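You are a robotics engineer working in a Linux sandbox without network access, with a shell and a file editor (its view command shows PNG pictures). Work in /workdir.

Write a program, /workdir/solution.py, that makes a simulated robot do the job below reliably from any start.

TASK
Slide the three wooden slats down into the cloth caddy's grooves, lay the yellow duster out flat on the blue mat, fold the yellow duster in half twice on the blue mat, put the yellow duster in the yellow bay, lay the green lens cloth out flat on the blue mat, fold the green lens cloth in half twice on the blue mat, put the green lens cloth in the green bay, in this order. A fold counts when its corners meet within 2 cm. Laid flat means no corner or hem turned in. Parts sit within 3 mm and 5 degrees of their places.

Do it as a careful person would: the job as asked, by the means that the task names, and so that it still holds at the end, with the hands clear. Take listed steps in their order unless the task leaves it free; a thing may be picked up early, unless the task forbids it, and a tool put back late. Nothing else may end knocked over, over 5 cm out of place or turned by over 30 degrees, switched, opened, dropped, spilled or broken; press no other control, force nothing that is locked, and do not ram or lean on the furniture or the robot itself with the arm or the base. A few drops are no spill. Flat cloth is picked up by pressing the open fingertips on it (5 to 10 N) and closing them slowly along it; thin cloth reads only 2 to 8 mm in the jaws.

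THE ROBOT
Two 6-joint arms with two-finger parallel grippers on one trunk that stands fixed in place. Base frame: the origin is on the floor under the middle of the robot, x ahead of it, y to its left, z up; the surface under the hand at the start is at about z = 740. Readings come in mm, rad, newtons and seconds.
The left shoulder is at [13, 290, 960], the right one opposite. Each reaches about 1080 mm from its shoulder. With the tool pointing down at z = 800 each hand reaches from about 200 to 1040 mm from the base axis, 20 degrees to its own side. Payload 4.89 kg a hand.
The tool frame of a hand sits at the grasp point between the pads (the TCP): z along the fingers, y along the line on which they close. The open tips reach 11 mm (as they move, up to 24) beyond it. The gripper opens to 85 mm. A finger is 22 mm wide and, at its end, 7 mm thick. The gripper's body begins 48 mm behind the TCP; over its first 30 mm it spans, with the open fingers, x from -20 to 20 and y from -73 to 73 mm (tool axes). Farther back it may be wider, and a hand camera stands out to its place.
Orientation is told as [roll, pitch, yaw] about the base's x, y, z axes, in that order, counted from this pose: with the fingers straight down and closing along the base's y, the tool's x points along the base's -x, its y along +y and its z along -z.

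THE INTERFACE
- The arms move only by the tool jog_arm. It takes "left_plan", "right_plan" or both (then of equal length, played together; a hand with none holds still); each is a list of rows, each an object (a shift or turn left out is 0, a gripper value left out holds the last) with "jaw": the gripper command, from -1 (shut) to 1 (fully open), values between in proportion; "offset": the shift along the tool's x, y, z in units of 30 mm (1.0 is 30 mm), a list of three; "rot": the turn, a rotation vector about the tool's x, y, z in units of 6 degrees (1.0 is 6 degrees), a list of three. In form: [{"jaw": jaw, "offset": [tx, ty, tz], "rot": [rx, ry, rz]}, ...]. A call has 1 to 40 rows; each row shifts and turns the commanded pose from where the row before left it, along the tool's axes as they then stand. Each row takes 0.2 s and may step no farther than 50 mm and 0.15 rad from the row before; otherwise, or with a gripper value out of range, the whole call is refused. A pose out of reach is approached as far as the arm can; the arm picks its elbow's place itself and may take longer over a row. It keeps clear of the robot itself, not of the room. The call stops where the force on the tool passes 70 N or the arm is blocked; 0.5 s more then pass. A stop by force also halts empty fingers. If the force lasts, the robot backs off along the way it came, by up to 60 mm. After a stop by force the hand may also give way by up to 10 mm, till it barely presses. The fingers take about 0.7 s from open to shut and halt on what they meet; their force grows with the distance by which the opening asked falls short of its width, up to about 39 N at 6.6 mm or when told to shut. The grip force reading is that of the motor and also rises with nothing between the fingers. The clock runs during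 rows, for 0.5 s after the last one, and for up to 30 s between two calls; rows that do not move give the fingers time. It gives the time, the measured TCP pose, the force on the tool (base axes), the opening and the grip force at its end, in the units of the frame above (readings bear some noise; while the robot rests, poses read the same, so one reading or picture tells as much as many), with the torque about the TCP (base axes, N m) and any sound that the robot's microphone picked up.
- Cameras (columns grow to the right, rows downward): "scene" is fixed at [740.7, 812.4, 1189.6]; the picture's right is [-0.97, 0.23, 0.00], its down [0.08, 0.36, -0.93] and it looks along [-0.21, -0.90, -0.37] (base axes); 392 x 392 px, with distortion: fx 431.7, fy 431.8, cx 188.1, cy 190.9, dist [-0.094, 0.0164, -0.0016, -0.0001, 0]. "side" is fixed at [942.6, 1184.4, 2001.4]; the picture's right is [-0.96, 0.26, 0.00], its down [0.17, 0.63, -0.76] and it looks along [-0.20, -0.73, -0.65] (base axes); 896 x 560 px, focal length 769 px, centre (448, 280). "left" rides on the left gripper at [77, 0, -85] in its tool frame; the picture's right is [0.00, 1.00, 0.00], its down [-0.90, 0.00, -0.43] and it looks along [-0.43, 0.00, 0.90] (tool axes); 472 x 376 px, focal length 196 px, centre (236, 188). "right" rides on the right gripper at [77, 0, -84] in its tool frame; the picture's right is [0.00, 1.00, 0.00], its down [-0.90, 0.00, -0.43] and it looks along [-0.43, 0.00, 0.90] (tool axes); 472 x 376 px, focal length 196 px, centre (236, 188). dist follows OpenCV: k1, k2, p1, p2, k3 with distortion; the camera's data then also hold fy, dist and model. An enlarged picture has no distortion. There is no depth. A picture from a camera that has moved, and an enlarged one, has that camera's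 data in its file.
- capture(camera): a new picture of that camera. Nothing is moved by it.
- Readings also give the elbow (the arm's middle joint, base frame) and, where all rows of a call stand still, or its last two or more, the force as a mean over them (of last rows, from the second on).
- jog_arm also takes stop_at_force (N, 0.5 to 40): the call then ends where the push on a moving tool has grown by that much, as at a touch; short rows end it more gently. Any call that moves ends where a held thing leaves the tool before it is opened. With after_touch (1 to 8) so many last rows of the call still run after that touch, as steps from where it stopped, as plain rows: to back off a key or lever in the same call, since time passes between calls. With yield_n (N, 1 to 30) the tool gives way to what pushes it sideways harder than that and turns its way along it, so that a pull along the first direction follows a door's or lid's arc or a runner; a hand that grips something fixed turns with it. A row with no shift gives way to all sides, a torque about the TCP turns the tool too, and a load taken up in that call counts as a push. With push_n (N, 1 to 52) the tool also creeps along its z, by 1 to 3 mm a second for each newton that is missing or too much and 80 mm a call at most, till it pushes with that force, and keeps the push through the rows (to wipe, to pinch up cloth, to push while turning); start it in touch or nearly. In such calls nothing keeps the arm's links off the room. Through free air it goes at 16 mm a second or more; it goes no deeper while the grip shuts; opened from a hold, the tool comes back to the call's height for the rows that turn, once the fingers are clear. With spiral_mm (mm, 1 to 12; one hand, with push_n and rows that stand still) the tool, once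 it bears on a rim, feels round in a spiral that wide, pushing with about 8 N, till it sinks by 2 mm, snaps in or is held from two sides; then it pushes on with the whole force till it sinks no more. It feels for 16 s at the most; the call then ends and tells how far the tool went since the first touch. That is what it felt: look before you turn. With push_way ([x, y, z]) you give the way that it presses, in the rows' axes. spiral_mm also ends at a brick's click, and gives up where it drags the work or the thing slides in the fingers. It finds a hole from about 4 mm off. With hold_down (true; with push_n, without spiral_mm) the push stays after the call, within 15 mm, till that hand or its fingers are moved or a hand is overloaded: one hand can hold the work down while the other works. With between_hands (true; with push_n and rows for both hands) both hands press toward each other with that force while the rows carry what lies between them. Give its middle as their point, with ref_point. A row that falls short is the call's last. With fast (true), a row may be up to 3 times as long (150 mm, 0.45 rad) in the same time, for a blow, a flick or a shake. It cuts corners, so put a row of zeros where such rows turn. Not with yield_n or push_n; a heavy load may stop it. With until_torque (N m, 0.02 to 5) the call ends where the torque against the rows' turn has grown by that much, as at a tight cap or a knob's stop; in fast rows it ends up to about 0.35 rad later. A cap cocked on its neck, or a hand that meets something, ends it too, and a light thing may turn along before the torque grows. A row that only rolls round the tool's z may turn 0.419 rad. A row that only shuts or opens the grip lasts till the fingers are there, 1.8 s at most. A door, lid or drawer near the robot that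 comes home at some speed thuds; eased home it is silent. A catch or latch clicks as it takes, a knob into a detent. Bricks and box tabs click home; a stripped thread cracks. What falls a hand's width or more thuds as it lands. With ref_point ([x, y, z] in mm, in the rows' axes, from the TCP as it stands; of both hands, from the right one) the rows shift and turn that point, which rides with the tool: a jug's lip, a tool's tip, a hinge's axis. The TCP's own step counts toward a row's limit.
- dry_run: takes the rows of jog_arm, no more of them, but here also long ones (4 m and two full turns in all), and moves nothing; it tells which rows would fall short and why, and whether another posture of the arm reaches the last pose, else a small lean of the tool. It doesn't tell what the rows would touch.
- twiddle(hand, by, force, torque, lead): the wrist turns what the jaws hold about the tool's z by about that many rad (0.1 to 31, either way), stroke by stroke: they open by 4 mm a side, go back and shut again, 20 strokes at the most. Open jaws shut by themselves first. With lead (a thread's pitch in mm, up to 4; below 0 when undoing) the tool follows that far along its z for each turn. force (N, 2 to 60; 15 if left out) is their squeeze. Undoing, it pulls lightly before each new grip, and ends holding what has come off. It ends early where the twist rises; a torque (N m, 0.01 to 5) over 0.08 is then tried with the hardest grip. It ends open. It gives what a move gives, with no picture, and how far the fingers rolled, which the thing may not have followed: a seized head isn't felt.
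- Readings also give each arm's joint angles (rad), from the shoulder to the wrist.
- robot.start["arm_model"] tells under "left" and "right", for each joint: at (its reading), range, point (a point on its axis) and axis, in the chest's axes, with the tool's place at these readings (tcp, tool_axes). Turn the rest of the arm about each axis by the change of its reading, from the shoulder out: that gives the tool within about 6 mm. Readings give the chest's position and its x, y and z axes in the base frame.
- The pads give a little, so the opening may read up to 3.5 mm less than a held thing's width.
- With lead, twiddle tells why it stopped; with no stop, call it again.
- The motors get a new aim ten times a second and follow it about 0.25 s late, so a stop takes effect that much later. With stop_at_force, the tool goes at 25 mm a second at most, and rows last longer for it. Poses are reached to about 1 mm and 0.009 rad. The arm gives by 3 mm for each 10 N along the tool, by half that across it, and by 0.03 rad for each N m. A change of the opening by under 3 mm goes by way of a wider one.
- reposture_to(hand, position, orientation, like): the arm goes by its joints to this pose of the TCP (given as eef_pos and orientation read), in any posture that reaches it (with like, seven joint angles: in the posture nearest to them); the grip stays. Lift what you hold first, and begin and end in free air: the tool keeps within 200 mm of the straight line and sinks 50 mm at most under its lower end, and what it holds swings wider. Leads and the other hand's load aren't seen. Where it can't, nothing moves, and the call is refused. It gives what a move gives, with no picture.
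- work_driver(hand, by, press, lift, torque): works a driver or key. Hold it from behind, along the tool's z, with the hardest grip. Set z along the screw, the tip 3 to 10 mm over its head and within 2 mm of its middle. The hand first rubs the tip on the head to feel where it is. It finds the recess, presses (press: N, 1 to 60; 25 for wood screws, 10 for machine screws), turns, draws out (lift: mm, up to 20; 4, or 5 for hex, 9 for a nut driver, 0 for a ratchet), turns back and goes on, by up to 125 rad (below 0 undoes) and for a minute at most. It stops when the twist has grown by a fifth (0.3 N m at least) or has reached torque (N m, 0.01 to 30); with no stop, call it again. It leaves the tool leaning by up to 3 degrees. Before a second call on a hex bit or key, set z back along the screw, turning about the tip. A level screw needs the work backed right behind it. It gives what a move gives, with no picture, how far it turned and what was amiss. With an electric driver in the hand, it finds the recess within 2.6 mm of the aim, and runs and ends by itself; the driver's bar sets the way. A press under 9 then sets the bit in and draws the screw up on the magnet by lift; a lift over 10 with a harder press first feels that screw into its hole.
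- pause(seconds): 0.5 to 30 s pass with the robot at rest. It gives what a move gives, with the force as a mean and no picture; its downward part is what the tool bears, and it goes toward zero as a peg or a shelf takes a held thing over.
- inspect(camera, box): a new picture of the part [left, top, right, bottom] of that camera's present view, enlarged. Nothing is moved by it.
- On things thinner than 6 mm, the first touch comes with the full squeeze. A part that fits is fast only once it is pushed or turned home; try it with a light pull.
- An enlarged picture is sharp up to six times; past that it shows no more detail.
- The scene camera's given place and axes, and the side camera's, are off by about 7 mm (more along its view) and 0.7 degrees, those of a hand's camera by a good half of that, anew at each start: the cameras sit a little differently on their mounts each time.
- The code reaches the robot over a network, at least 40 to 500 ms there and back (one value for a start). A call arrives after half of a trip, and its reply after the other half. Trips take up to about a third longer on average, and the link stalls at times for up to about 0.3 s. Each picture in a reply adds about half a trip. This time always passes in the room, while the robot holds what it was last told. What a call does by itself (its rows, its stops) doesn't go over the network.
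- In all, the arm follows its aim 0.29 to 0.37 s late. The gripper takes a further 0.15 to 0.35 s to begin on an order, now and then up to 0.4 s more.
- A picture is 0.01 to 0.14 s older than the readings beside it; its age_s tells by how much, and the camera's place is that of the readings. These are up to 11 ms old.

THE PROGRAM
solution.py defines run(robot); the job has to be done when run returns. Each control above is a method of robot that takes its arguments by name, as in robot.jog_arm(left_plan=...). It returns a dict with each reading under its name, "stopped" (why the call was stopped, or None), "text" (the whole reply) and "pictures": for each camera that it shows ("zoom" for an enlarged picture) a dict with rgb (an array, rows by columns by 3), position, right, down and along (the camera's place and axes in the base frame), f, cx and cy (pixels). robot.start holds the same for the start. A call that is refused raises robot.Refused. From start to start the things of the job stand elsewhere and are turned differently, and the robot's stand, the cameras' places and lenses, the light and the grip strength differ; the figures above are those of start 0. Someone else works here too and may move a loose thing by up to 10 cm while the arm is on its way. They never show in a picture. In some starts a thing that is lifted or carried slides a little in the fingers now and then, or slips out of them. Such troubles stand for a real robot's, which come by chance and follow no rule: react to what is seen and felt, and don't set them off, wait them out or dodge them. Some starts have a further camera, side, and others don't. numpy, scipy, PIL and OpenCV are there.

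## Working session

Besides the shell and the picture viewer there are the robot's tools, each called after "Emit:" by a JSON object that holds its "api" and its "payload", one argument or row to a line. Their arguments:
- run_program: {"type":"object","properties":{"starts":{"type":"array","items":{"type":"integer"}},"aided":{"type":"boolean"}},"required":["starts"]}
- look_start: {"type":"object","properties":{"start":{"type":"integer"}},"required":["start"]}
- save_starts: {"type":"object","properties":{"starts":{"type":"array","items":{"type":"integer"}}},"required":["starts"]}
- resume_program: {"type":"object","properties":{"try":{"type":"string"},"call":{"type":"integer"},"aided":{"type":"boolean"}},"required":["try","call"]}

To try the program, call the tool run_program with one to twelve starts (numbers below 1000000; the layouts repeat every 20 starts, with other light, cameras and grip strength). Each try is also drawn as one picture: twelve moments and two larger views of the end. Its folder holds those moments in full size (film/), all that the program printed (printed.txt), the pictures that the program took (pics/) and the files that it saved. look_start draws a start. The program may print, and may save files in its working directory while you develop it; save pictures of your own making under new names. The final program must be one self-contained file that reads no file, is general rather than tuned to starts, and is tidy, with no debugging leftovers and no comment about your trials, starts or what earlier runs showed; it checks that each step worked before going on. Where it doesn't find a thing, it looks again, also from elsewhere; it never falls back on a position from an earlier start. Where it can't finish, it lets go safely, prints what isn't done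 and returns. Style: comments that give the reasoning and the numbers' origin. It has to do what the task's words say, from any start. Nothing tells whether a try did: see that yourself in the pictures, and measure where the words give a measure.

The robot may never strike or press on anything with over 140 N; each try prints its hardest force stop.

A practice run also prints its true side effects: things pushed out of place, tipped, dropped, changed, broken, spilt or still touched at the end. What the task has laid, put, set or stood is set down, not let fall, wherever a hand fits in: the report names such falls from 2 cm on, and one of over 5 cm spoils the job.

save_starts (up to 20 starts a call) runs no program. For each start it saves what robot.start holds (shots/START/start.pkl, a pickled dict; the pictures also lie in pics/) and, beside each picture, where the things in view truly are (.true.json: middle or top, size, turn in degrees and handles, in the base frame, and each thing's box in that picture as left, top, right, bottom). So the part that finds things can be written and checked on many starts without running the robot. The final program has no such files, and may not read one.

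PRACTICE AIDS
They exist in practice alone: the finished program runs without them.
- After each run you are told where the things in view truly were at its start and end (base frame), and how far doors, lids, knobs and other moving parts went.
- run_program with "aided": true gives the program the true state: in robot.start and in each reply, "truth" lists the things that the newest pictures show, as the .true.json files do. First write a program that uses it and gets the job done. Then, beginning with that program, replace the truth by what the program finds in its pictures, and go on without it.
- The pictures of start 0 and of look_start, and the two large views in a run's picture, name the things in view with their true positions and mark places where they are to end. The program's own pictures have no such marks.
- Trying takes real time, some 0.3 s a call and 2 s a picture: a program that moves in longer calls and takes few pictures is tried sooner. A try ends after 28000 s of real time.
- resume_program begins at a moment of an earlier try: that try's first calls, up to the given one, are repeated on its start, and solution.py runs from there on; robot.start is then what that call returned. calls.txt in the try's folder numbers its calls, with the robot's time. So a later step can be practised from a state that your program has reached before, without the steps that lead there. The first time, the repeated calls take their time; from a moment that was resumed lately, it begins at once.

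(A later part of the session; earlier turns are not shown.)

```bash
cd /workdir; python3 -c "
import json,glob,pickle
for i in range(20):
    d={}
    for f in glob.glob(f'shots/{i}/pics/*side.true.json'):
        t=json.load(open(f))
    s=pickle.load(open(f'shots/{i}/start.pkl','rb'))
    print('---',i, s['left_eef_pos'], s['right_eef_pos'], s['chest position'] if 'chest position' in s else '', list(s['pictures']))
    for x in (t if isinstance(t,list) else t.get('things',t)): print('  ',x)
"
```

```text
--- 0 [551.7, 98.1, 1049.2] [465.8, -311.6, 1088.6] [0.1, -0.1, 960.1] ['scene', 'right', 'left', 'side']
   {'name': 'cloth caddy', 'centre': [635.0, -200.0, 760.0], 'size': [188.0, 398.0, 40.0], 'yaw': -90.0, 'tilt': 0, 'foot_top_z': [740.0, 780.0], 'box': [330, 241, 507, 328]}
   {'name': 'caddy slat', 'centre': [497.0, 8.0, 763.0], 'size': [179.0, 12.0, 46.0], 'yaw': -134.0, 'tilt': 0, 'foot_top_z': [740.0, 786.0], 'box': [477, 298, 516, 361]}
   {'name': 'caddy slat', 'centre': [701.0, 105.0, 763.0], 'size': [179.0, 12.0, 46.0], 'yaw': 88.0, 'tilt': 0, 'foot_top_z': [740.0, 786.0], 'box': [409, 340, 432, 416]}
   {'name': 'caddy slat', 'centre': [633.0, 29.0, 763.0], 'size': [179.0, 12.0, 46.0], 'yaw': 88.0, 'tilt': 0, 'foot_top_z': [740.0, 786.0], 'box': [430, 311, 454, 382]}
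   {'name': 'yellow duster', 'centre': [554.0, 263.0, 754.0], 'corners': [[476.0, 272.0, 752.0], [537.0, 140.0, 741.0], [674.0, 238.0, 741.0], [606.0, 349.0, 752.0]], 'top_z': 798.0, 'box': [448, 379, 547, 463]}
   {'name': 'blue mat', 'top': [670.0, 100.0, 740.0], 'size': [1300.0, 540.0], 'yaw': 90.0}
   {'name': 'yellow bay', 'top': [541.0, -200.0, 744.0], 'size': [176.0, 176.0], 'yaw': 0.0}
   {'name': 'green lens cloth', 'centre': [592.0, -436.0, 756.0], 'corners': [[479.0, -420.0, 741.0], [484.0, -501.0, 761.0], [686.0, -417.0, 741.0], [672.0, -368.0, 749.0]], 'top_z': 796.0, 'box': [380, 203, 455, 247]}
   {'name': 'green bay', 'top': [729.0, -200.0, 744.0], 'size': [176.0, 176.0], 'yaw': 0.0}
--- 1 [556.4, 67.4, 1083.5] [575.3, -464.9, 1086.9] [-0.1, 0.0, 959.9] ['scene', 'right', 'left', 'side']
   {'name': 'cloth caddy', 'centre': [675.0, -200.0, 760.0], 'size': [188.0, 398.0, 40.0], 'yaw': -91.0, 'tilt': 0, 'foot_top_z': [740.0, 780.0], 'box': [262, 186, 551, 305]}
   {'name': 'caddy slat', 'centre': [531.0, 82.0, 763.0], 'size': [179.0, 12.0, 46.0], 'yaw': -120.0, 'tilt': 0, 'foot_top_z': [740.0, 786.0], 'box': [496, 341, 560, 459]}
   {'name': 'caddy slat', 'centre': [659.0, 37.0, 763.0], 'size': [179.0, 12.0, 46.0], 'yaw': -116.0, 'tilt': 0, 'foot_top_z': [740.0, 786.0], 'box': [386, 315, 454, 447]}
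   {'name': 'caddy slat', 'centre': [820.0, 39.0, 763.0], 'size': [179.0, 12.0, 46.0], 'yaw': -131.0, 'tilt': 0, 'foot_top_z': [740.0, 786.0], 'box': [236, 328, 349, 447]}
   {'name': 'yellow duster', 'centre': [605.0, 215.0, 756.0], 'corners': [[531.0, 234.0, 751.0], [583.0, 114.0, 755.0], [723.0, 186.0, 741.0], [657.0, 299.0, 752.0]], 'top_z': 796.0, 'box': [372, 432, 544, 560]}
   {'name': 'blue mat', 'top': [720.0, 50.0, 740.0], 'size': [1300.0, 540.0], 'yaw': 90.0}
   {'name': 'yellow bay', 'top': [581.0, -199.0, 744.0], 'size': [176.0, 176.0], 'yaw': -1.0}
   {'name': 'green lens cloth', 'centre': [642.0, -486.0, 756.0], 'corners': [[529.0, -470.0, 741.0], [534.0, -551.0, 761.0], [736.0, -467.0, 741.0], [722.0, -418.0, 749.0]], 'top_z': 796.0, 'box': [370, 89, 493, 155]}
   {'name': 'green bay', 'top': [769.0, -201.0, 744.0], 'size': [176.0, 176.0], 'yaw': -1.0}
--- 2 [554.5, 81.6, 1063.2] [392.4, -400.4, 990.7] [0.1, 0.0, 960.1] ['scene', 'right', 'left', 'side']
   {'name': 'cloth caddy', 'centre': [540.0, -180.0, 760.0], 'size': [188.0, 398.0, 40.0], 'yaw': -89.0, 'tilt': 0, 'foot_top_z': [740.0, 780.0], 'box': [224, 181, 476, 417]}
   {'name': 'caddy slat', 'centre': [426.0, 74.0, 763.0], 'size': [179.0, 12.0, 46.0], 'yaw': -88.0, 'tilt': 0, 'foot_top_z': [740.0, 786.0], 'box': [492, 314, 590, 405]}
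   {'name': 'caddy slat', 'centre': [481.0, 123.0, 763.0], 'size': [179.0, 12.0, 46.0], 'yaw': 89.0, 'tilt': 0, 'foot_top_z': [740.0, 786.0], 'box': [489, 351, 570, 447]}
   {'name': 'caddy slat', 'centre': [565.0, 75.0, 763.0], 'size': [179.0, 12.0, 46.0], 'yaw': 111.0, 'tilt': 0, 'foot_top_z': [740.0, 786.0], 'box': [408, 380, 528, 456]}
   {'name': 'yellow duster', 'centre': [454.0, 266.0, 756.0], 'corners': [[376.0, 271.0, 752.0], [449.0, 144.0, 756.0], [574.0, 245.0, 741.0], [506.0, 350.0, 752.0]], 'top_z': 796.0, 'box': [546, 403, 682, 547]}
   {'name': 'blue mat', 'top': [570.0, 100.0, 740.0], 'size': [1300.0, 540.0], 'yaw': 90.0}
   {'name': 'yellow bay', 'top': [446.0, -182.0, 744.0], 'size': [176.0, 176.0], 'yaw': 1.0}
   {'name': 'green lens cloth', 'centre': [492.0, -437.0, 756.0], 'corners': [[379.0, -421.0, 741.0], [384.0, -501.0, 761.0], [586.0, -417.0, 741.0], [572.0, -368.0, 749.0]], 'top_z': 796.0, 'box': [265, 125, 362, 232]}
   {'name': 'green bay', 'top': [634.0, -179.0, 744.0], 'size': [176.0, 176.0], 'yaw': 1.0}
--- 3 [556.6, -65.7, 1043.0] [348.2, -439.3, 1028.3] [0.0, 0.0, 960.1] ['scene', 'right', 'left', 'side']
   {'name': 'cloth caddy', 'centre': [460.0, -223.0, 760.0], 'size': [188.0, 398.0, 40.0], 'yaw': -89.0, 'tilt': 0, 'foot_top_z': [740.0, 780.0], 'box': [300, 199, 527, 333]}
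   {'name': 'caddy slat', 'centre': [342.0, 32.0, 763.0], 'size': [179.0, 12.0, 46.0], 'yaw': 82.0, 'tilt': 0, 'foot_top_z': [740.0, 786.0], 'box': [509, 288, 552, 374]}
   {'name': 'caddy slat', 'centre': [452.0, 9.0, 763.0], 'size': [179.0, 12.0, 46.0], 'yaw': -101.0, 'tilt': 0, 'foot_top_z': [740.0, 786.0], 'box': [453, 296, 484, 390]}
   {'name': 'caddy slat', 'centre': [613.0, -10.0, 763.0], 'size': [179.0, 12.0, 46.0], 'yaw': -82.0, 'tilt': 0, 'foot_top_z': [740.0, 786.0], 'box': [349, 320, 407, 408]}
   {'name': 'yellow duster', 'centre': [404.0, 213.0, 754.0], 'corners': [[326.0, 222.0, 753.0], [387.0, 91.0, 741.0], [524.0, 189.0, 741.0], [457.0, 299.0, 752.0]], 'top_z': 798.0, 'box': [474, 369, 597, 480]}
   {'name': 'blue mat', 'top': [520.0, 50.0, 740.0], 'size': [1300.0, 540.0], 'yaw': 90.0}
   {'name': 'yellow bay', 'top': [366.0, -225.0, 744.0], 'size': [176.0, 176.0], 'yaw': 1.0}
   {'name': 'green lens cloth', 'centre': [442.0, -487.0, 756.0], 'corners': [[329.0, -471.0, 741.0], [334.0, -551.0, 761.0], [536.0, -467.0, 741.0], [522.0, -418.0, 749.0]], 'top_z': 796.0, 'box': [339, 159, 427, 217]}
   {'name': 'green bay', 'top': [554.0, -222.0, 744.0], 'size': [176.0, 176.0], 'yaw': 1.0}
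--- 4 [560.4, 18.8, 1030.3] [444.2, -342.0, 1032.4] [0.1, -0.0, 960.0] ['scene', 'right', 'left', 'side']
   {'name': 'cloth caddy', 'centre': [426.0, -172.0, 760.0], 'size': [188.0, 398.0, 40.0], 'yaw': -91.0, 'tilt': 0, 'foot_top_z': [740.0, 780.0], 'box': [327, 175, 631, 336]}
   {'name': 'caddy slat', 'centre': [611.0, 11.0, 763.0], 'size': [179.0, 12.0, 46.0], 'yaw': 10.0, 'tilt': 0, 'foot_top_z': [740.0, 786.0], 'box': [238, 260, 367, 311]}
   {'name': 'caddy slat', 'centre': [298.0, 120.0, 763.0], 'size': [179.0, 12.0, 46.0], 'yaw': 83.0, 'tilt': 0, 'foot_top_z': [740.0, 786.0], 'box': [441, 349, 527, 474]}
   {'name': 'caddy slat', 'centre': [531.0, 108.0, 763.0], 'size': [179.0, 12.0, 46.0], 'yaw': 174.0, 'tilt': 0, 'foot_top_z': [740.0, 786.0], 'box': [254, 307, 379, 388]}
   {'name': 'yellow duster', 'centre': [354.0, 265.0, 755.0], 'corners': [[279.0, 284.0, 752.0], [332.0, 157.0, 747.0], [474.0, 242.0, 741.0], [407.0, 348.0, 752.0]], 'top_z': 797.0, 'box': [296, 426, 461, 560]}
   {'name': 'blue mat', 'top': [470.0, 100.0, 740.0], 'size': [1300.0, 540.0], 'yaw': 90.0}
   {'name': 'yellow bay', 'top': [332.0, -170.0, 744.0], 'size': [176.0, 176.0], 'yaw': -1.0}
   {'name': 'green lens cloth', 'centre': [392.0, -437.0, 756.0], 'corners': [[279.0, -421.0, 741.0], [283.0, -501.0, 761.0], [486.0, -417.0, 741.0], [472.0, -368.0, 749.0]], 'top_z': 796.0, 'box': [496, 145, 636, 196]}
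   {'name': 'green bay', 'top': [520.0, -173.0, 744.0], 'size': [176.0, 176.0], 'yaw': -1.0}
--- 5 [559.9, -22.1, 1004.2] [418.3, -373.4, 1050.0] [-0.0, -0.3, 960.1] ['scene', 'right', 'left', 'side']
   {'name': 'cloth caddy', 'centre': [421.0, -184.0, 760.0], 'size': [188.0, 398.0, 40.0], 'yaw': -91.0, 'tilt': 0, 'foot_top_z': [740.0, 780.0], 'box': [347, 250, 518, 314]}
   {'name': 'caddy slat', 'centre': [308.0, 53.0, 763.0], 'size': [179.0, 12.0, 46.0], 'yaw': 140.0, 'tilt': 0, 'foot_top_z': [740.0, 786.0], 'box': [458, 309, 532, 353]}
   {'name': 'caddy slat', 'centre': [407.0, 28.0, 763.0], 'size': [179.0, 12.0, 46.0], 'yaw': -91.0, 'tilt': 0, 'foot_top_z': [740.0, 786.0], 'box': [441, 298, 456, 360]}
   {'name': 'caddy slat', 'centre': [490.0, 63.0, 763.0], 'size': [179.0, 12.0, 46.0], 'yaw': 104.0, 'tilt': 0, 'foot_top_z': [740.0, 786.0], 'box': [396, 310, 430, 373]}
   {'name': 'yellow duster', 'centre': [354.0, 263.0, 754.0], 'corners': [[276.0, 272.0, 752.0], [337.0, 140.0, 741.0], [475.0, 238.0, 741.0], [406.0, 349.0, 752.0]], 'top_z': 798.0, 'box': [430, 361, 532, 433]}
   {'name': 'blue mat', 'top': [470.0, 100.0, 740.0], 'size': [1300.0, 540.0], 'yaw': 90.0}
   {'name': 'yellow bay', 'top': [327.0, -182.0, 744.0], 'size': [176.0, 176.0], 'yaw': -1.0}
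   {'name': 'green lens cloth', 'centre': [392.0, -437.0, 756.0], 'corners': [[279.0, -421.0, 741.0], [283.0, -501.0, 761.0], [486.0, -417.0, 741.0], [472.0, -368.0, 749.0]], 'top_z': 796.0, 'box': [396, 218, 472, 252]}
   {'name': 'green bay', 'top': [515.0, -186.0, 744.0], 'size': [176.0, 176.0], 'yaw': -1.0}
--- 6 [600.6, 66.9, 1022.6] [374.1, -417.4, 1057.7] [-0.2, 0.1, 960.0] ['scene', 'right', 'left', 'side']
   {'name': 'cloth caddy', 'centre': [435.0, -200.0, 760.0], 'size': [188.0, 398.0, 40.0], 'yaw': -90.0, 'tilt': 0, 'foot_top_z': [740.0, 780.0], 'box': [285, 214, 511, 320]}
   {'name': 'caddy slat', 'centre': [283.0, -9.0, 763.0], 'size': [179.0, 12.0, 46.0], 'yaw': -131.0, 'tilt': 0, 'foot_top_z': [740.0, 786.0], 'box': [484, 268, 526, 346]}
   {'name': 'caddy slat', 'centre': [584.0, 99.0, 763.0], 'size': [179.0, 12.0, 46.0], 'yaw': 97.0, 'tilt': 0, 'foot_top_z': [740.0, 786.0], 'box': [332, 337, 379, 431]}
   {'name': 'caddy slat', 'centre': [431.0, 5.0, 763.0], 'size': [179.0, 12.0, 46.0], 'yaw': 73.0, 'tilt': 0, 'foot_top_z': [740.0, 786.0], 'box': [425, 285, 433, 371]}
   {'name': 'yellow duster', 'centre': [354.0, 263.0, 754.0], 'corners': [[276.0, 272.0, 752.0], [337.0, 140.0, 741.0], [474.0, 238.0, 741.0], [406.0, 349.0, 752.0]], 'top_z': 798.0, 'box': [447, 373, 580, 479]}
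   {'name': 'blue mat', 'top': [470.0, 100.0, 740.0], 'size': [1300.0, 540.0], 'yaw': 90.0}
   {'name': 'yellow bay', 'top': [341.0, -200.0, 744.0], 'size': [176.0, 176.0], 'yaw': 0.0}
   {'name': 'green lens cloth', 'centre': [392.0, -437.0, 756.0], 'corners': [[279.0, -421.0, 741.0], [284.0, -501.0, 761.0], [486.0, -417.0, 741.0], [472.0, -368.0, 749.0]], 'top_z': 796.0, 'box': [348, 178, 439, 228]}
   {'name': 'green bay', 'top': [529.0, -200.0, 744.0], 'size': [176.0, 176.0], 'yaw': 0.0}
--- 7 [560.5, -5.6, 1029.2] [586.1, -422.4, 986.0] [0.0, -0.2, 960.0] ['scene', 'right', 'left', 'side']
   {'name': 'cloth caddy', 'centre': [532.0, -201.0, 760.0], 'size': [188.0, 398.0, 40.0], 'yaw': -90.0, 'tilt': 0, 'foot_top_z': [740.0, 780.0], 'box': [285, 185, 515, 322]}
   {'name': 'caddy slat', 'centre': [404.0, 54.0, 763.0], 'size': [179.0, 12.0, 46.0], 'yaw': 107.0, 'tilt': 0, 'foot_top_z': [740.0, 786.0], 'box': [484, 280, 562, 357]}
   {'name': 'caddy slat', 'centre': [494.0, 43.0, 763.0], 'size': [179.0, 12.0, 46.0], 'yaw': -80.0, 'tilt': 0, 'foot_top_z': [740.0, 786.0], 'box': [441, 289, 508, 372]}
   {'name': 'caddy slat', 'centre': [652.0, 94.0, 763.0], 'size': [179.0, 12.0, 46.0], 'yaw': 3.0, 'tilt': 0, 'foot_top_z': [740.0, 786.0], 'box': [347, 351, 450, 414]}
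   {'name': 'yellow duster', 'centre': [454.0, 263.0, 754.0], 'corners': [[376.0, 272.0, 752.0], [437.0, 140.0, 741.0], [574.0, 238.0, 741.0], [506.0, 349.0, 752.0]], 'top_z': 798.0, 'box': [481, 365, 605, 479]}
   {'name': 'blue mat', 'top': [570.0, 100.0, 740.0], 'size': [1300.0, 540.0], 'yaw': 90.0}
   {'name': 'yellow bay', 'top': [438.0, -202.0, 744.0], 'size': [176.0, 176.0], 'yaw': 0.0}
   {'name': 'green lens cloth', 'centre': [492.0, -437.0, 756.0], 'corners': [[379.0, -421.0, 741.0], [384.0, -501.0, 761.0], [586.0, -417.0, 741.0], [572.0, -368.0, 749.0]], 'top_z': 796.0, 'box': [338, 149, 390, 208]}
   {'name': 'green bay', 'top': [626.0, -200.0, 744.0], 'size': [176.0, 176.0], 'yaw': 0.0}
--- 8 [551.3, 100.8, 1066.9] [454.8, -443.0, 1036.6] [0.1, 0.1, 960.0] ['scene', 'right', 'left', 'side']
   {'name': 'cloth caddy', 'centre': [520.0, -157.0, 760.0], 'size': [188.0, 398.0, 40.0], 'yaw': -91.0, 'tilt': 0, 'foot_top_z': [740.0, 780.0], 'box': [224, 219, 522, 415]}
   {'name': 'caddy slat', 'centre': [393.0, 74.0, 763.0], 'size': [179.0, 12.0, 46.0], 'yaw': 116.0, 'tilt': 0, 'foot_top_z': [740.0, 786.0], 'box': [481, 330, 606, 407]}
   {'name': 'caddy slat', 'centre': [581.0, 75.0, 763.0], 'size': [179.0, 12.0, 46.0], 'yaw': 176.0, 'tilt': 0, 'foot_top_z': [740.0, 786.0], 'box': [358, 390, 489, 475]}
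   {'name': 'caddy slat', 'centre': [640.0, -5.0, 763.0], 'size': [179.0, 12.0, 46.0], 'yaw': -13.0, 'tilt': 0, 'foot_top_z': [740.0, 786.0], 'box': [282, 376, 421, 442]}
   {'name': 'yellow duster', 'centre': [454.0, 263.0, 754.0], 'corners': [[376.0, 272.0, 752.0], [437.0, 140.0, 741.0], [574.0, 238.0, 741.0], [506.0, 349.0, 752.0]], 'top_z': 798.0, 'box': [506, 423, 668, 560]}
   {'name': 'blue mat', 'top': [570.0, 100.0, 740.0], 'size': [1300.0, 540.0], 'yaw': 90.0}
   {'name': 'yellow bay', 'top': [426.0, -155.0, 744.0], 'size': [176.0, 176.0], 'yaw': -1.0}
   {'name': 'green lens cloth', 'centre': [492.0, -437.0, 756.0], 'corners': [[379.0, -421.0, 741.0], [384.0, -501.0, 761.0], [586.0, -417.0, 741.0], [572.0, -368.0, 749.0]], 'top_z': 796.0, 'box': [267, 167, 373, 249]}
   {'name': 'green bay', 'top': [614.0, -159.0, 744.0], 'size': [176.0, 176.0], 'yaw': -1.0}
--- 9 [560.2, 15.0, 1071.9] [433.9, -355.0, 1076.0] [0.1, 0.2, 960.0] ['scene', 'right', 'left', 'side']
   {'name': 'cloth caddy', 'centre': [527.0, -196.0, 760.0], 'size': [188.0, 398.0, 40.0], 'yaw': -90.0, 'tilt': 0, 'foot_top_z': [740.0, 780.0], 'box': [330, 217, 510, 321]}
   {'name': 'caddy slat', 'centre': [347.0, 124.0, 763.0], 'size': [179.0, 12.0, 46.0], 'yaw': -84.0, 'tilt': 0, 'foot_top_z': [740.0, 786.0], 'box': [522, 301, 572, 369]}
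   {'name': 'caddy slat', 'centre': [638.0, 68.0, 763.0], 'size': [179.0, 12.0, 46.0], 'yaw': -69.0, 'tilt': 0, 'foot_top_z': [740.0, 786.0], 'box': [387, 326, 446, 387]}
   {'name': 'caddy slat', 'centre': [440.0, 93.0, 763.0], 'size': [179.0, 12.0, 46.0], 'yaw': -120.0, 'tilt': 0, 'foot_top_z': [740.0, 786.0], 'box': [496, 301, 509, 375]}
   {'name': 'yellow duster', 'centre': [454.0, 263.0, 754.0], 'corners': [[376.0, 272.0, 752.0], [437.0, 141.0, 741.0], [574.0, 240.0, 741.0], [506.0, 349.0, 753.0]], 'top_z': 798.0, 'box': [474, 356, 569, 439]}
   {'name': 'blue mat', 'top': [570.0, 100.0, 740.0], 'size': [1300.0, 540.0], 'yaw': 90.0}
   {'name': 'yellow bay', 'top': [433.0, -195.0, 744.0], 'size': [176.0, 176.0], 'yaw': 0.0}
   {'name': 'green lens cloth', 'centre': [492.0, -437.0, 756.0], 'corners': [[379.0, -421.0, 741.0], [383.0, -501.0, 761.0], [586.0, -417.0, 741.0], [572.0, -368.0, 749.0]], 'top_z': 796.0, 'box': [369, 185, 423, 232]}
   {'name': 'green bay', 'top': [621.0, -196.0, 744.0], 'size': [176.0, 176.0], 'yaw': 0.0}
< truncated 73 characters >cene', 'right', 'left', 'side']
   {'name': 'cloth caddy', 'centre': [498.0, -216.0, 760.0], 'size': [188.0, 398.0, 40.0], 'yaw': -89.0, 'tilt': 0, 'foot_top_z': [740.0, 780.0], 'box': [320, 225, 501, 324]}
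   {'name': 'caddy slat', 'centre': [599.0, -83.0, 763.0], 'size': [179.0, 12.0, 46.0], 'yaw': -1.0, 'tilt': 0, 'foot_top_z': [740.0, 786.0], 'box': [346, 299, 425, 335]}
   {'name': 'caddy slat', 'centre': [323.0, 125.0, 763.0], 'size': [179.0, 12.0, 46.0], 'yaw': -115.0, 'tilt': 0, 'foot_top_z': [740.0, 786.0], 'box': [533, 313, 540, 360]}
   {'name': 'caddy slat', 'centre': [503.0, 83.0, 763.0], 'size': [179.0, 12.0, 46.0], 'yaw': 148.0, 'tilt': 0, 'foot_top_z': [740.0, 786.0], 'box': [410, 342, 494, 371]}
   {'name': 'yellow duster', 'centre': [409.0, 218.0, 759.0], 'corners': [[336.0, 246.0, 753.0], [380.0, 114.0, 746.0], [526.0, 195.0, 741.0], [460.0, 296.0, 751.0]], 'top_z': 799.0, 'box': [460, 355, 556, 431]}
   {'name': 'blue mat', 'top': [520.0, 50.0, 740.0], 'size': [1300.0, 540.0], 'yaw': 90.0}
   {'name': 'yellow bay', 'top': [404.0, -217.0, 744.0], 'size': [176.0, 176.0], 'yaw': 1.0}
   {'name': 'green lens cloth', 'centre': [442.0, -487.0, 756.0], 'corners': [[329.0, -471.0, 741.0], [334.0, -551.0, 761.0], [536.0, -467.0, 741.0], [522.0, -418.0, 749.0]], 'top_z': 796.0, 'box': [367, 182, 431, 229]}
   {'name': 'green bay', 'top': [592.0, -215.0, 744.0], 'size': [176.0, 176.0], 'yaw': 1.0}
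--- 11 [559.9, 25.4, 1047.8] [460.8, -395.5, 1003.6] [-0.1, -0.2, 960.0] ['scene', 'right', 'left', 'side']
   {'name': 'cloth caddy', 'centre': [485.0, -200.0, 760.0], 'size': [188.0, 398.0, 40.0], 'yaw': -90.0, 'tilt': 0, 'foot_top_z': [740.0, 780.0], 'box': [304, 207, 523, 301]}
   {'name': 'caddy slat', 'centre': [332.0, 123.0, 763.0], 'size': [179.0, 12.0, 46.0], 'yaw': -132.0, 'tilt': 0, 'foot_top_z': [740.0, 786.0], 'box': [503, 311, 560, 382]}
   {'name': 'caddy slat', 'centre': [459.0, 46.0, 763.0], 'size': [179.0, 12.0, 46.0], 'yaw': -90.0, 'tilt': 0, 'foot_top_z': [740.0, 786.0], 'box': [434, 288, 460, 378]}
   {'name': 'caddy slat', 'centre': [548.0, 18.0, 763.0], 'size': [179.0, 12.0, 46.0], 'yaw': -54.0, 'tilt': 0, 'foot_top_z': [740.0, 786.0], 'box': [354, 293, 432, 363]}
   {'name': 'yellow duster', 'centre': [407.0, 263.0, 756.0], 'corners': [[331.0, 284.0, 750.0], [418.0, 160.0, 741.0], [529.0, 247.0, 741.0], [455.0, 350.0, 752.0]], 'top_z': 797.0, 'box': [424, 366, 561, 482]}
   {'name': 'blue mat', 'top': [520.0, 100.0, 740.0], 'size': [1300.0, 540.0], 'yaw': 90.0}
   {'name': 'yellow bay', 'top': [391.0, -200.0, 744.0], 'size': [176.0, 176.0], 'yaw': 0.0}
   {'name': 'green lens cloth', 'centre': [442.0, -437.0, 756.0], 'corners': [[329.0, -421.0, 741.0], [334.0, -501.0, 761.0], [536.0, -417.0, 741.0], [522.0, -368.0, 749.0]], 'top_z': 796.0, 'box': [376, 168, 468, 214]}
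   {'name': 'green bay', 'top': [579.0, -200.0, 744.0], 'size': [176.0, 176.0], 'yaw': 0.0}
--- 12 [560.4, -3.4, 1044.4] [395.3, -397.5, 1050.3] [0.1, -0.1, 959.9] ['scene', 'right', 'left', 'side']
   {'name': 'cloth caddy', 'centre': [435.0, -200.0, 760.0], 'size': [188.0, 398.0, 40.0], 'yaw': -90.0, 'tilt': 0, 'foot_top_z': [740.0, 780.0], 'box': [282, 219, 507, 324]}
   {'name': 'caddy slat', 'centre': [285.0, 35.0, 763.0], 'size': [179.0, 12.0, 46.0], 'yaw': 94.0, 'tilt': 0, 'foot_top_z': [740.0, 786.0], 'box': [485, 287, 536, 369]}
   {'name': 'caddy slat', 'centre': [549.0, 11.0, 763.0], 'size': [179.0, 12.0, 46.0], 'yaw': -114.0, 'tilt': 0, 'foot_top_z': [740.0, 786.0], 'box': [340, 304, 371, 394]}
   {'name': 'caddy slat', 'centre': [419.0, 45.0, 763.0], 'size': [179.0, 12.0, 46.0], 'yaw': -109.0, 'tilt': 0, 'foot_top_z': [740.0, 786.0], 'box': [431, 302, 442, 392]}
   {'name': 'yellow duster', 'centre': [354.0, 263.0, 754.0], 'corners': [[276.0, 272.0, 752.0], [337.0, 140.0, 741.0], [474.0, 238.0, 741.0], [406.0, 349.0, 752.0]], 'top_z': 798.0, 'box': [438, 379, 572, 487]}
   {'name': 'blue mat', 'top': [470.0, 100.0, 740.0], 'size': [1300.0, 540.0], 'yaw': 90.0}
   {'name': 'yellow bay', 'top': [341.0, -200.0, 744.0], 'size': [176.0, 176.0], 'yaw': 0.0}
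   {'name': 'green lens cloth', 'centre': [392.0, -437.0, 756.0], 'corners': [[279.0, -421.0, 741.0], [284.0, -501.0, 761.0], [486.0, -417.0, 741.0], [472.0, -368.0, 749.0]], 'top_z': 796.0, 'box': [346, 183, 439, 232]}
   {'name': 'green bay', 'top': [529.0, -200.0, 744.0], 'size': [176.0, 176.0], 'yaw': 0.0}
--- 13 [551.9, 96.6, 1062.7] [402.7, -389.9, 986.7] [0.0, 0.0, 960.1] ['scene', 'right', 'left', 'side']
   {'name': 'cloth caddy', 'centre': [635.0, -200.0, 760.0], 'size': [188.0, 398.0, 40.0], 'yaw': -90.0, 'tilt': 0, 'foot_top_z': [740.0, 780.0], 'box': [278, 211, 497, 299]}
   {'name': 'caddy slat', 'centre': [465.0, 28.0, 763.0], 'size': [179.0, 12.0, 46.0], 'yaw': -93.0, 'tilt': 0, 'foot_top_z': [740.0, 786.0], 'box': [461, 295, 482, 387]}
   {'name': 'caddy slat', 'centre': [629.0, 1.0, 763.0], 'size': [179.0, 12.0, 46.0], 'yaw': -83.0, 'tilt': 0, 'foot_top_z': [740.0, 786.0], 'box': [373, 280, 384, 368]}
   {'name': 'caddy slat', 'centre': [535.0, 79.0, 763.0], 'size': [179.0, 12.0, 46.0], 'yaw': -100.0, 'tilt': 0, 'foot_top_z': [740.0, 786.0], 'box': [407, 313, 446, 398]}
   {'name': 'yellow duster', 'centre': [555.0, 265.0, 755.0], 'corners': [[480.0, 285.0, 750.0], [563.0, 165.0, 766.0], [675.0, 244.0, 741.0], [606.0, 349.0, 751.0]], 'top_z': 798.0, 'box': [324, 391, 455, 504]}
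   {'name': 'blue mat', 'top': [670.0, 100.0, 740.0], 'size': [1300.0, 540.0], 'yaw': 90.0}
   {'name': 'yellow bay', 'top': [541.0, -200.0, 744.0], 'size': [176.0, 176.0], 'yaw': 0.0}
   {'name': 'green lens cloth', 'centre': [592.0, -436.0, 756.0], 'corners': [[479.0, -420.0, 741.0], [484.0, -501.0, 761.0], [686.0, -417.0, 741.0], [672.0, -368.0, 749.0]], 'top_z': 796.0, 'box': [384, 170, 486, 212]}
   {'name': 'green bay', 'top': [729.0, -200.0, 744.0], 'size': [176.0, 176.0], 'yaw': 0.0}
--- 14 [560.4, 10.0, 1039.1] [433.6, -355.1, 985.3] [0.2, 0.2, 959.9] ['scene', 'right', 'left', 'side']
   {'name': 'cloth caddy', 'centre': [535.0, -200.0, 760.0], 'size': [188.0, 398.0, 40.0], 'yaw': -90.0, 'tilt': 0, 'foot_top_z': [740.0, 780.0], 'box': [193, 190, 493, 392]}
   {'name': 'caddy slat', 'centre': [462.0, -59.0, 763.0], 'size': [179.0, 12.0, 46.0], 'yaw': -11.0, 'tilt': 0, 'foot_top_z': [740.0, 786.0], 'box': [386, 276, 504, 343]}
   {'name': 'caddy slat', 'centre': [495.0, 155.0, 763.0], 'size': [179.0, 12.0, 46.0], 'yaw': -93.0, 'tilt': 0, 'foot_top_z': [740.0, 786.0], 'box': [485, 359, 556, 449]}
   {'name': 'caddy slat', 'centre': [610.0, 99.0, 763.0], 'size': [179.0, 12.0, 46.0], 'yaw': 47.0, 'tilt': 0, 'foot_top_z': [740.0, 786.0], 'box': [416, 367, 442, 512]}
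   {'name': 'yellow duster', 'centre': [453.0, 265.0, 756.0], 'corners': [[376.0, 272.0, 751.0], [437.0, 141.0, 741.0], [572.0, 243.0, 741.0], [506.0, 349.0, 752.0]], 'top_z': 797.0, 'box': [533, 394, 690, 543]}
   {'name': 'blue mat', 'top': [570.0, 100.0, 740.0], 'size': [1300.0, 540.0], 'yaw': 90.0}
   {'name': 'yellow bay', 'top': [441.0, -200.0, 744.0], 'size': [176.0, 176.0], 'yaw': 0.0}
   {'name': 'green lens cloth', 'centre': [492.0, -437.0, 756.0], 'corners': [[379.0, -421.0, 741.0], [384.0, -501.0, 761.0], [586.0, -417.0, 741.0], [572.0, -368.0, 749.0]], 'top_z': 796.0, 'box': [252, 152, 357, 239]}
   {'name': 'green bay', 'top': [629.0, -200.0, 744.0], 'size': [176.0, 176.0], 'yaw': 0.0}
--- 15 [633.1, 108.1, 998.0] [435.4, -352.8, 994.9] [-0.0, -0.1, 959.9] ['scene', 'right', 'left', 'side']
   {'name': 'cloth caddy', 'centre': [635.0, -200.0, 760.0], 'size': [188.0, 398.0, 40.0], 'yaw': -90.0, 'tilt': 0, 'foot_top_z': [740.0, 780.0], 'box': [201, 196, 506, 355]}
   {'name': 'caddy slat', 'centre': [742.0, 47.0, 763.0], 'size': [179.0, 12.0, 46.0], 'yaw': 98.0, 'tilt': 0, 'foot_top_z': [740.0, 786.0], 'box': [302, 346, 384, 474]}
   {'name': 'caddy slat', 'centre': [484.0, 100.0, 763.0], 'size': [179.0, 12.0, 46.0], 'yaw': 109.0, 'tilt': 0, 'foot_top_z': [740.0, 786.0], 'box': [494, 316, 612, 422]}
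   {'name': 'caddy slat', 'centre': [630.0, 61.0, 763.0], 'size': [179.0, 12.0, 46.0], 'yaw': -84.0, 'tilt': 0, 'foot_top_z': [740.0, 786.0], 'box': [392, 324, 474, 449]}
   {'name': 'yellow duster', 'centre': [554.0, 263.0, 754.0], 'corners': [[476.0, 272.0, 752.0], [537.0, 140.0, 741.0], [674.0, 238.0, 741.0], [606.0, 349.0, 752.0]], 'top_z': 798.0, 'box': [461, 413, 640, 560]}
   {'name': 'blue mat', 'top': [670.0, 100.0, 740.0], 'size': [1300.0, 540.0], 'yaw': 90.0}
   {'name': 'yellow bay', 'top': [541.0, -200.0, 744.0], 'size': [176.0, 176.0], 'yaw': 0.0}
   {'name': 'green lens cloth', 'centre': [592.0, -436.0, 756.0], 'corners': [[479.0, -420.0, 741.0], [484.0, -501.0, 761.0], [686.0, -417.0, 741.0], [672.0, -368.0, 749.0]], 'top_z': 796.0, 'box': [280, 126, 396, 205]}
   {'name': 'green bay', 'top': [729.0, -200.0, 744.0], 'size': [176.0, 176.0], 'yaw': 0.0}
--- 16 [557.8, 52.2, 1056.8] [422.5, -368.2, 1016.9] [0.1, 0.1, 960.0] ['scene', 'right', 'left', 'side']
   {'name': 'cloth caddy', 'centre': [648.0, -171.0, 760.0], 'size': [188.0, 398.0, 40.0], 'yaw': -90.0, 'tilt': 0, 'foot_top_z': [740.0, 780.0], 'box': [194, 242, 504, 450]}
   {'name': 'caddy slat', 'centre': [546.0, 68.0, 763.0], 'size': [179.0, 12.0, 46.0], 'yaw': -102.0, 'tilt': 0, 'foot_top_z': [740.0, 786.0], 'box': [486, 336, 571, 451]}
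   {'name': 'caddy slat', 'centre': [785.0, -13.0, 763.0], 'size': [179.0, 12.0, 46.0], 'yaw': 172.0, 'tilt': 0, 'foot_top_z': [740.0, 786.0], 'box': [259, 400, 404, 491]}
   {'name': 'caddy slat', 'centre': [697.0, 108.0, 763.0], 'size': [179.0, 12.0, 46.0], 'yaw': 52.0, 'tilt': 0, 'foot_top_z': [740.0, 786.0], 'box': [449, 400, 463, 549]}
   {'name': 'yellow duster', 'centre': [554.0, 263.0, 754.0], 'corners': [[476.0, 272.0, 752.0], [536.0, 141.0, 741.0], [675.0, 241.0, 741.0], [606.0, 348.0, 752.0]], 'top_z': 798.0, 'box': [549, 427, 717, 560]}
   {'name': 'blue mat', 'top': [670.0, 100.0, 740.0], 'size': [1300.0, 540.0], 'yaw': 90.0}
   {'name': 'yellow bay', 'top': [554.0, -172.0, 744.0], 'size': [176.0, 176.0], 'yaw': 0.0}
   {'name': 'green lens cloth', 'centre': [592.0, -437.0, 756.0], 'corners': [[479.0, -421.0, 741.0], [483.0, -501.0, 761.0], [686.0, -417.0, 741.0], [672.0, -368.0, 749.0]], 'top_z': 796.0, 'box': [253, 199, 358, 283]}
   {'name': 'green bay', 'top': [742.0, -171.0, 744.0], 'size': [176.0, 176.0], 'yaw': 0.0}
--- 17 [554.5, 82.4, 1001.9] [432.0, -357.2, 984.4] [0.1, -0.1, 959.9] ['scene', 'right', 'left', 'side']
   {'name': 'cloth caddy', 'centre': [452.0, -163.0, 760.0], 'size': [188.0, 398.0, 40.0], 'yaw': -89.0, 'tilt': 0, 'foot_top_z': [740.0, 780.0], 'box': [191, 192, 497, 408]}
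   {'name': 'caddy slat', 'centre': [340.0, 86.0, 763.0], 'size': [179.0, 12.0, 46.0], 'yaw': -90.0, 'tilt': 0, 'foot_top_z': [740.0, 786.0], 'box': [478, 301, 565, 398]}
   {'name': 'caddy slat', 'centre': [421.0, 128.0, 763.0], 'size': [179.0, 12.0, 46.0], 'yaw': 117.0, 'tilt': 0, 'foot_top_z': [740.0, 786.0], 'box': [433, 366, 553, 438]}
   {'name': 'caddy slat', 'centre': [571.0, 24.0, 763.0], 'size': [179.0, 12.0, 46.0], 'yaw': -26.0, 'tilt': 0, 'foot_top_z': [740.0, 786.0], 'box': [275, 385, 425, 438]}
   {'name': 'yellow duster', 'centre': [355.0, 267.0, 759.0], 'corners': [[273.0, 260.0, 764.0], [350.0, 163.0, 806.0], [480.0, 259.0, 744.0], [406.0, 350.0, 751.0]], 'top_z': 812.0, 'box': [532, 372, 687, 534]}
   {'name': 'blue mat', 'top': [470.0, 100.0, 740.0], 'size': [1300.0, 540.0], 'yaw': 90.0}
   {'name': 'yellow bay', 'top': [358.0, -165.0, 744.0], 'size': [176.0, 176.0], 'yaw': 1.0}
   {'name': 'green lens cloth', 'centre': [392.0, -437.0, 756.0], 'corners': [[279.0, -421.0, 741.0], [284.0, -501.0, 761.0], [486.0, -417.0, 741.0], [472.0, -368.0, 749.0]], 'top_z': 796.0, 'box': [249, 146, 322, 228]}
   {'name': 'green bay', 'top': [546.0, -161.0, 744.0], 'size': [176.0, 176.0], 'yaw': 1.0}
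--- 18 [560.4, -3.2, 1009.3] [486.2, -454.7, 1011.7] [0.1, -0.1, 959.9] ['scene', 'right', 'left', 'side']
   {'name': 'cloth caddy', 'centre': [565.0, -237.0, 760.0], 'size': [188.0, 398.0, 40.0], 'yaw': -88.0, 'tilt': 0, 'foot_top_z': [740.0, 780.0], 'box': [210, 207, 512, 387]}
   {'name': 'caddy slat', 'centre': [463.0, -9.0, 763.0], 'size': [179.0, 12.0, 46.0], 'yaw': -53.0, 'tilt': 0, 'foot_top_z': [740.0, 786.0], 'box': [442, 322, 574, 388]}
   {'name': 'caddy slat', 'centre': [578.0, 35.0, 763.0], 'size': [179.0, 12.0, 46.0], 'yaw': -81.0, 'tilt': 0, 'foot_top_z': [740.0, 786.0], 'box': [399, 355, 499, 471]}
   {'name': 'caddy slat', 'centre': [702.0, -34.0, 763.0], 'size': [179.0, 12.0, 46.0], 'yaw': -48.0, 'tilt': 0, 'foot_top_z': [740.0, 786.0], 'box': [262, 379, 401, 445]}
   {'name': 'yellow duster', 'centre': [504.0, 213.0, 754.0], 'corners': [[426.0, 222.0, 752.0], [487.0, 90.0, 741.0], [625.0, 188.0, 741.0], [556.0, 299.0, 752.0]], 'top_z': 798.0, 'box': [478, 421, 652, 560]}
   {'name': 'blue mat', 'top': [620.0, 50.0, 740.0], 'size': [1300.0, 540.0], 'yaw': 90.0}
   {'name': 'yellow bay', 'top': [471.0, -240.0, 744.0], 'size': [176.0, 176.0], 'yaw': 2.0}
   {'name': 'green lens cloth', 'centre': [542.0, -486.0, 756.0], 'corners': [[429.0, -470.0, 741.0], [434.0, -551.0, 761.0], [636.0, -467.0, 741.0], [622.0, -418.0, 749.0]], 'top_z': 796.0, 'box': [268, 164, 380, 241]}
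   {'name': 'green bay', 'top': [659.0, -234.0, 744.0], 'size': [176.0, 176.0], 'yaw': 2.0}
--- 19 [471.3, -55.7, 1016.7] [388.9, -403.8, 1056.1] [0.1, -0.2, 960.1] ['scene', 'right', 'left', 'side']
   {'name': 'cloth caddy', 'centre': [435.0, -250.0, 760.0], 'size': [188.0, 398.0, 40.0], 'yaw': -90.0, 'tilt': 0, 'foot_top_z': [740.0, 780.0], 'box': [332, 218, 508, 315]}
   {'name': 'caddy slat', 'centre': [303.0, 49.0, 763.0], 'size': [179.0, 12.0, 46.0], 'yaw': 48.0, 'tilt': 0, 'foot_top_z': [740.0, 786.0], 'box': [498, 302, 531, 367]}
   {'name': 'caddy slat', 'centre': [403.0, -38.0, 763.0], 'size': [179.0, 12.0, 46.0], 'yaw': -82.0, 'tilt': 0, 'foot_top_z': [740.0, 786.0], 'box': [441, 288, 482, 353]}
   {'name': 'caddy slat', 'centre': [496.0, -25.0, 763.0], 'size': [179.0, 12.0, 46.0], 'yaw': -73.0, 'tilt': 0, 'foot_top_z': [740.0, 786.0], 'box': [400, 303, 450, 366]}
   {'name': 'yellow duster', 'centre': [356.0, 213.0, 755.0], 'corners': [[277.0, 220.0, 753.0], [343.0, 109.0, 780.0], [480.0, 200.0, 741.0], [405.0, 301.0, 751.0]], 'top_z': 798.0, 'box': [464, 355, 559, 441]}
   {'name': 'blue mat', 'top': [470.0, 50.0, 740.0], 'size': [1300.0, 540.0], 'yaw': 90.0}
   {'name': 'yellow bay', 'top': [341.0, -250.0, 744.0], 'size': [176.0, 176.0], 'yaw': 0.0}
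   {'name': 'green lens cloth', 'centre': [392.0, -487.0, 756.0], 'corners': [[279.0, -471.0, 741.0], [284.0, -551.0, 761.0], [486.0, -467.0, 741.0], [472.0, -418.0, 749.0]], 'top_z': 796.0, 'box': [377, 187, 415, 229]}
   {'name': 'green bay', 'top': [529.0, -250.0, 744.0], 'size': [176.0, 176.0], 'yaw': 0.0}
```

```bash
cd /workdir; mkdir -p v; cat > mont.py <<'E'
import sys, cv2, numpy as np
def mont(files, out, cols=4, w=480, labels=None):
    ims=[]
    for i,f in enumerate(files):
        im=cv2.imread(f) if isinstance(f,str) else f
        s=w/im.shape[1]
        im=cv2.resize(im,(w,int(im.shape[0]*s)),interpolation=cv2.INTER_AREA if s<1 else cv2.INTER_CUBIC)
        lab=labels[i] if labels else (f[-40:] if isinstance(f,str) else str(i))
        cv2.putText(im,lab,(3,13),cv2.FONT_HERSHEY_SIMPLEX,0.45,(255,255,255),1,cv2.LINE_AA)
        ims.append(im)
    h=max(i.shape[0] for i in ims)
    rows=(len(ims)+cols-1)//cols
    M=np.zeros((rows*h,cols*w,3),np.uint8)
    for i,im in enumerate(ims):
        M[(i//cols)*h:(i//cols)*h+im.shape[0],(i%cols)*w:(i%cols+1)*w]=im
    cv2.imwrite(out,M)
if __name__=='__main__':
    mont(sys.argv[4:],sys.argv[1],int(sys.argv[2]),int(sys.argv[3]))
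E
python3 mont.py v/a.png 4 472 $(for i in 0 1 2 3 4 5 6 7 8 9 10 11; do echo shots/$i/pics/000_left.png; done)
python3 mont.py v/b.png 3 620 $(for i in 1 2 4 8 10 17; do echo shots/$i/pics/000_side.png; done)
```

```text
(no output)
```

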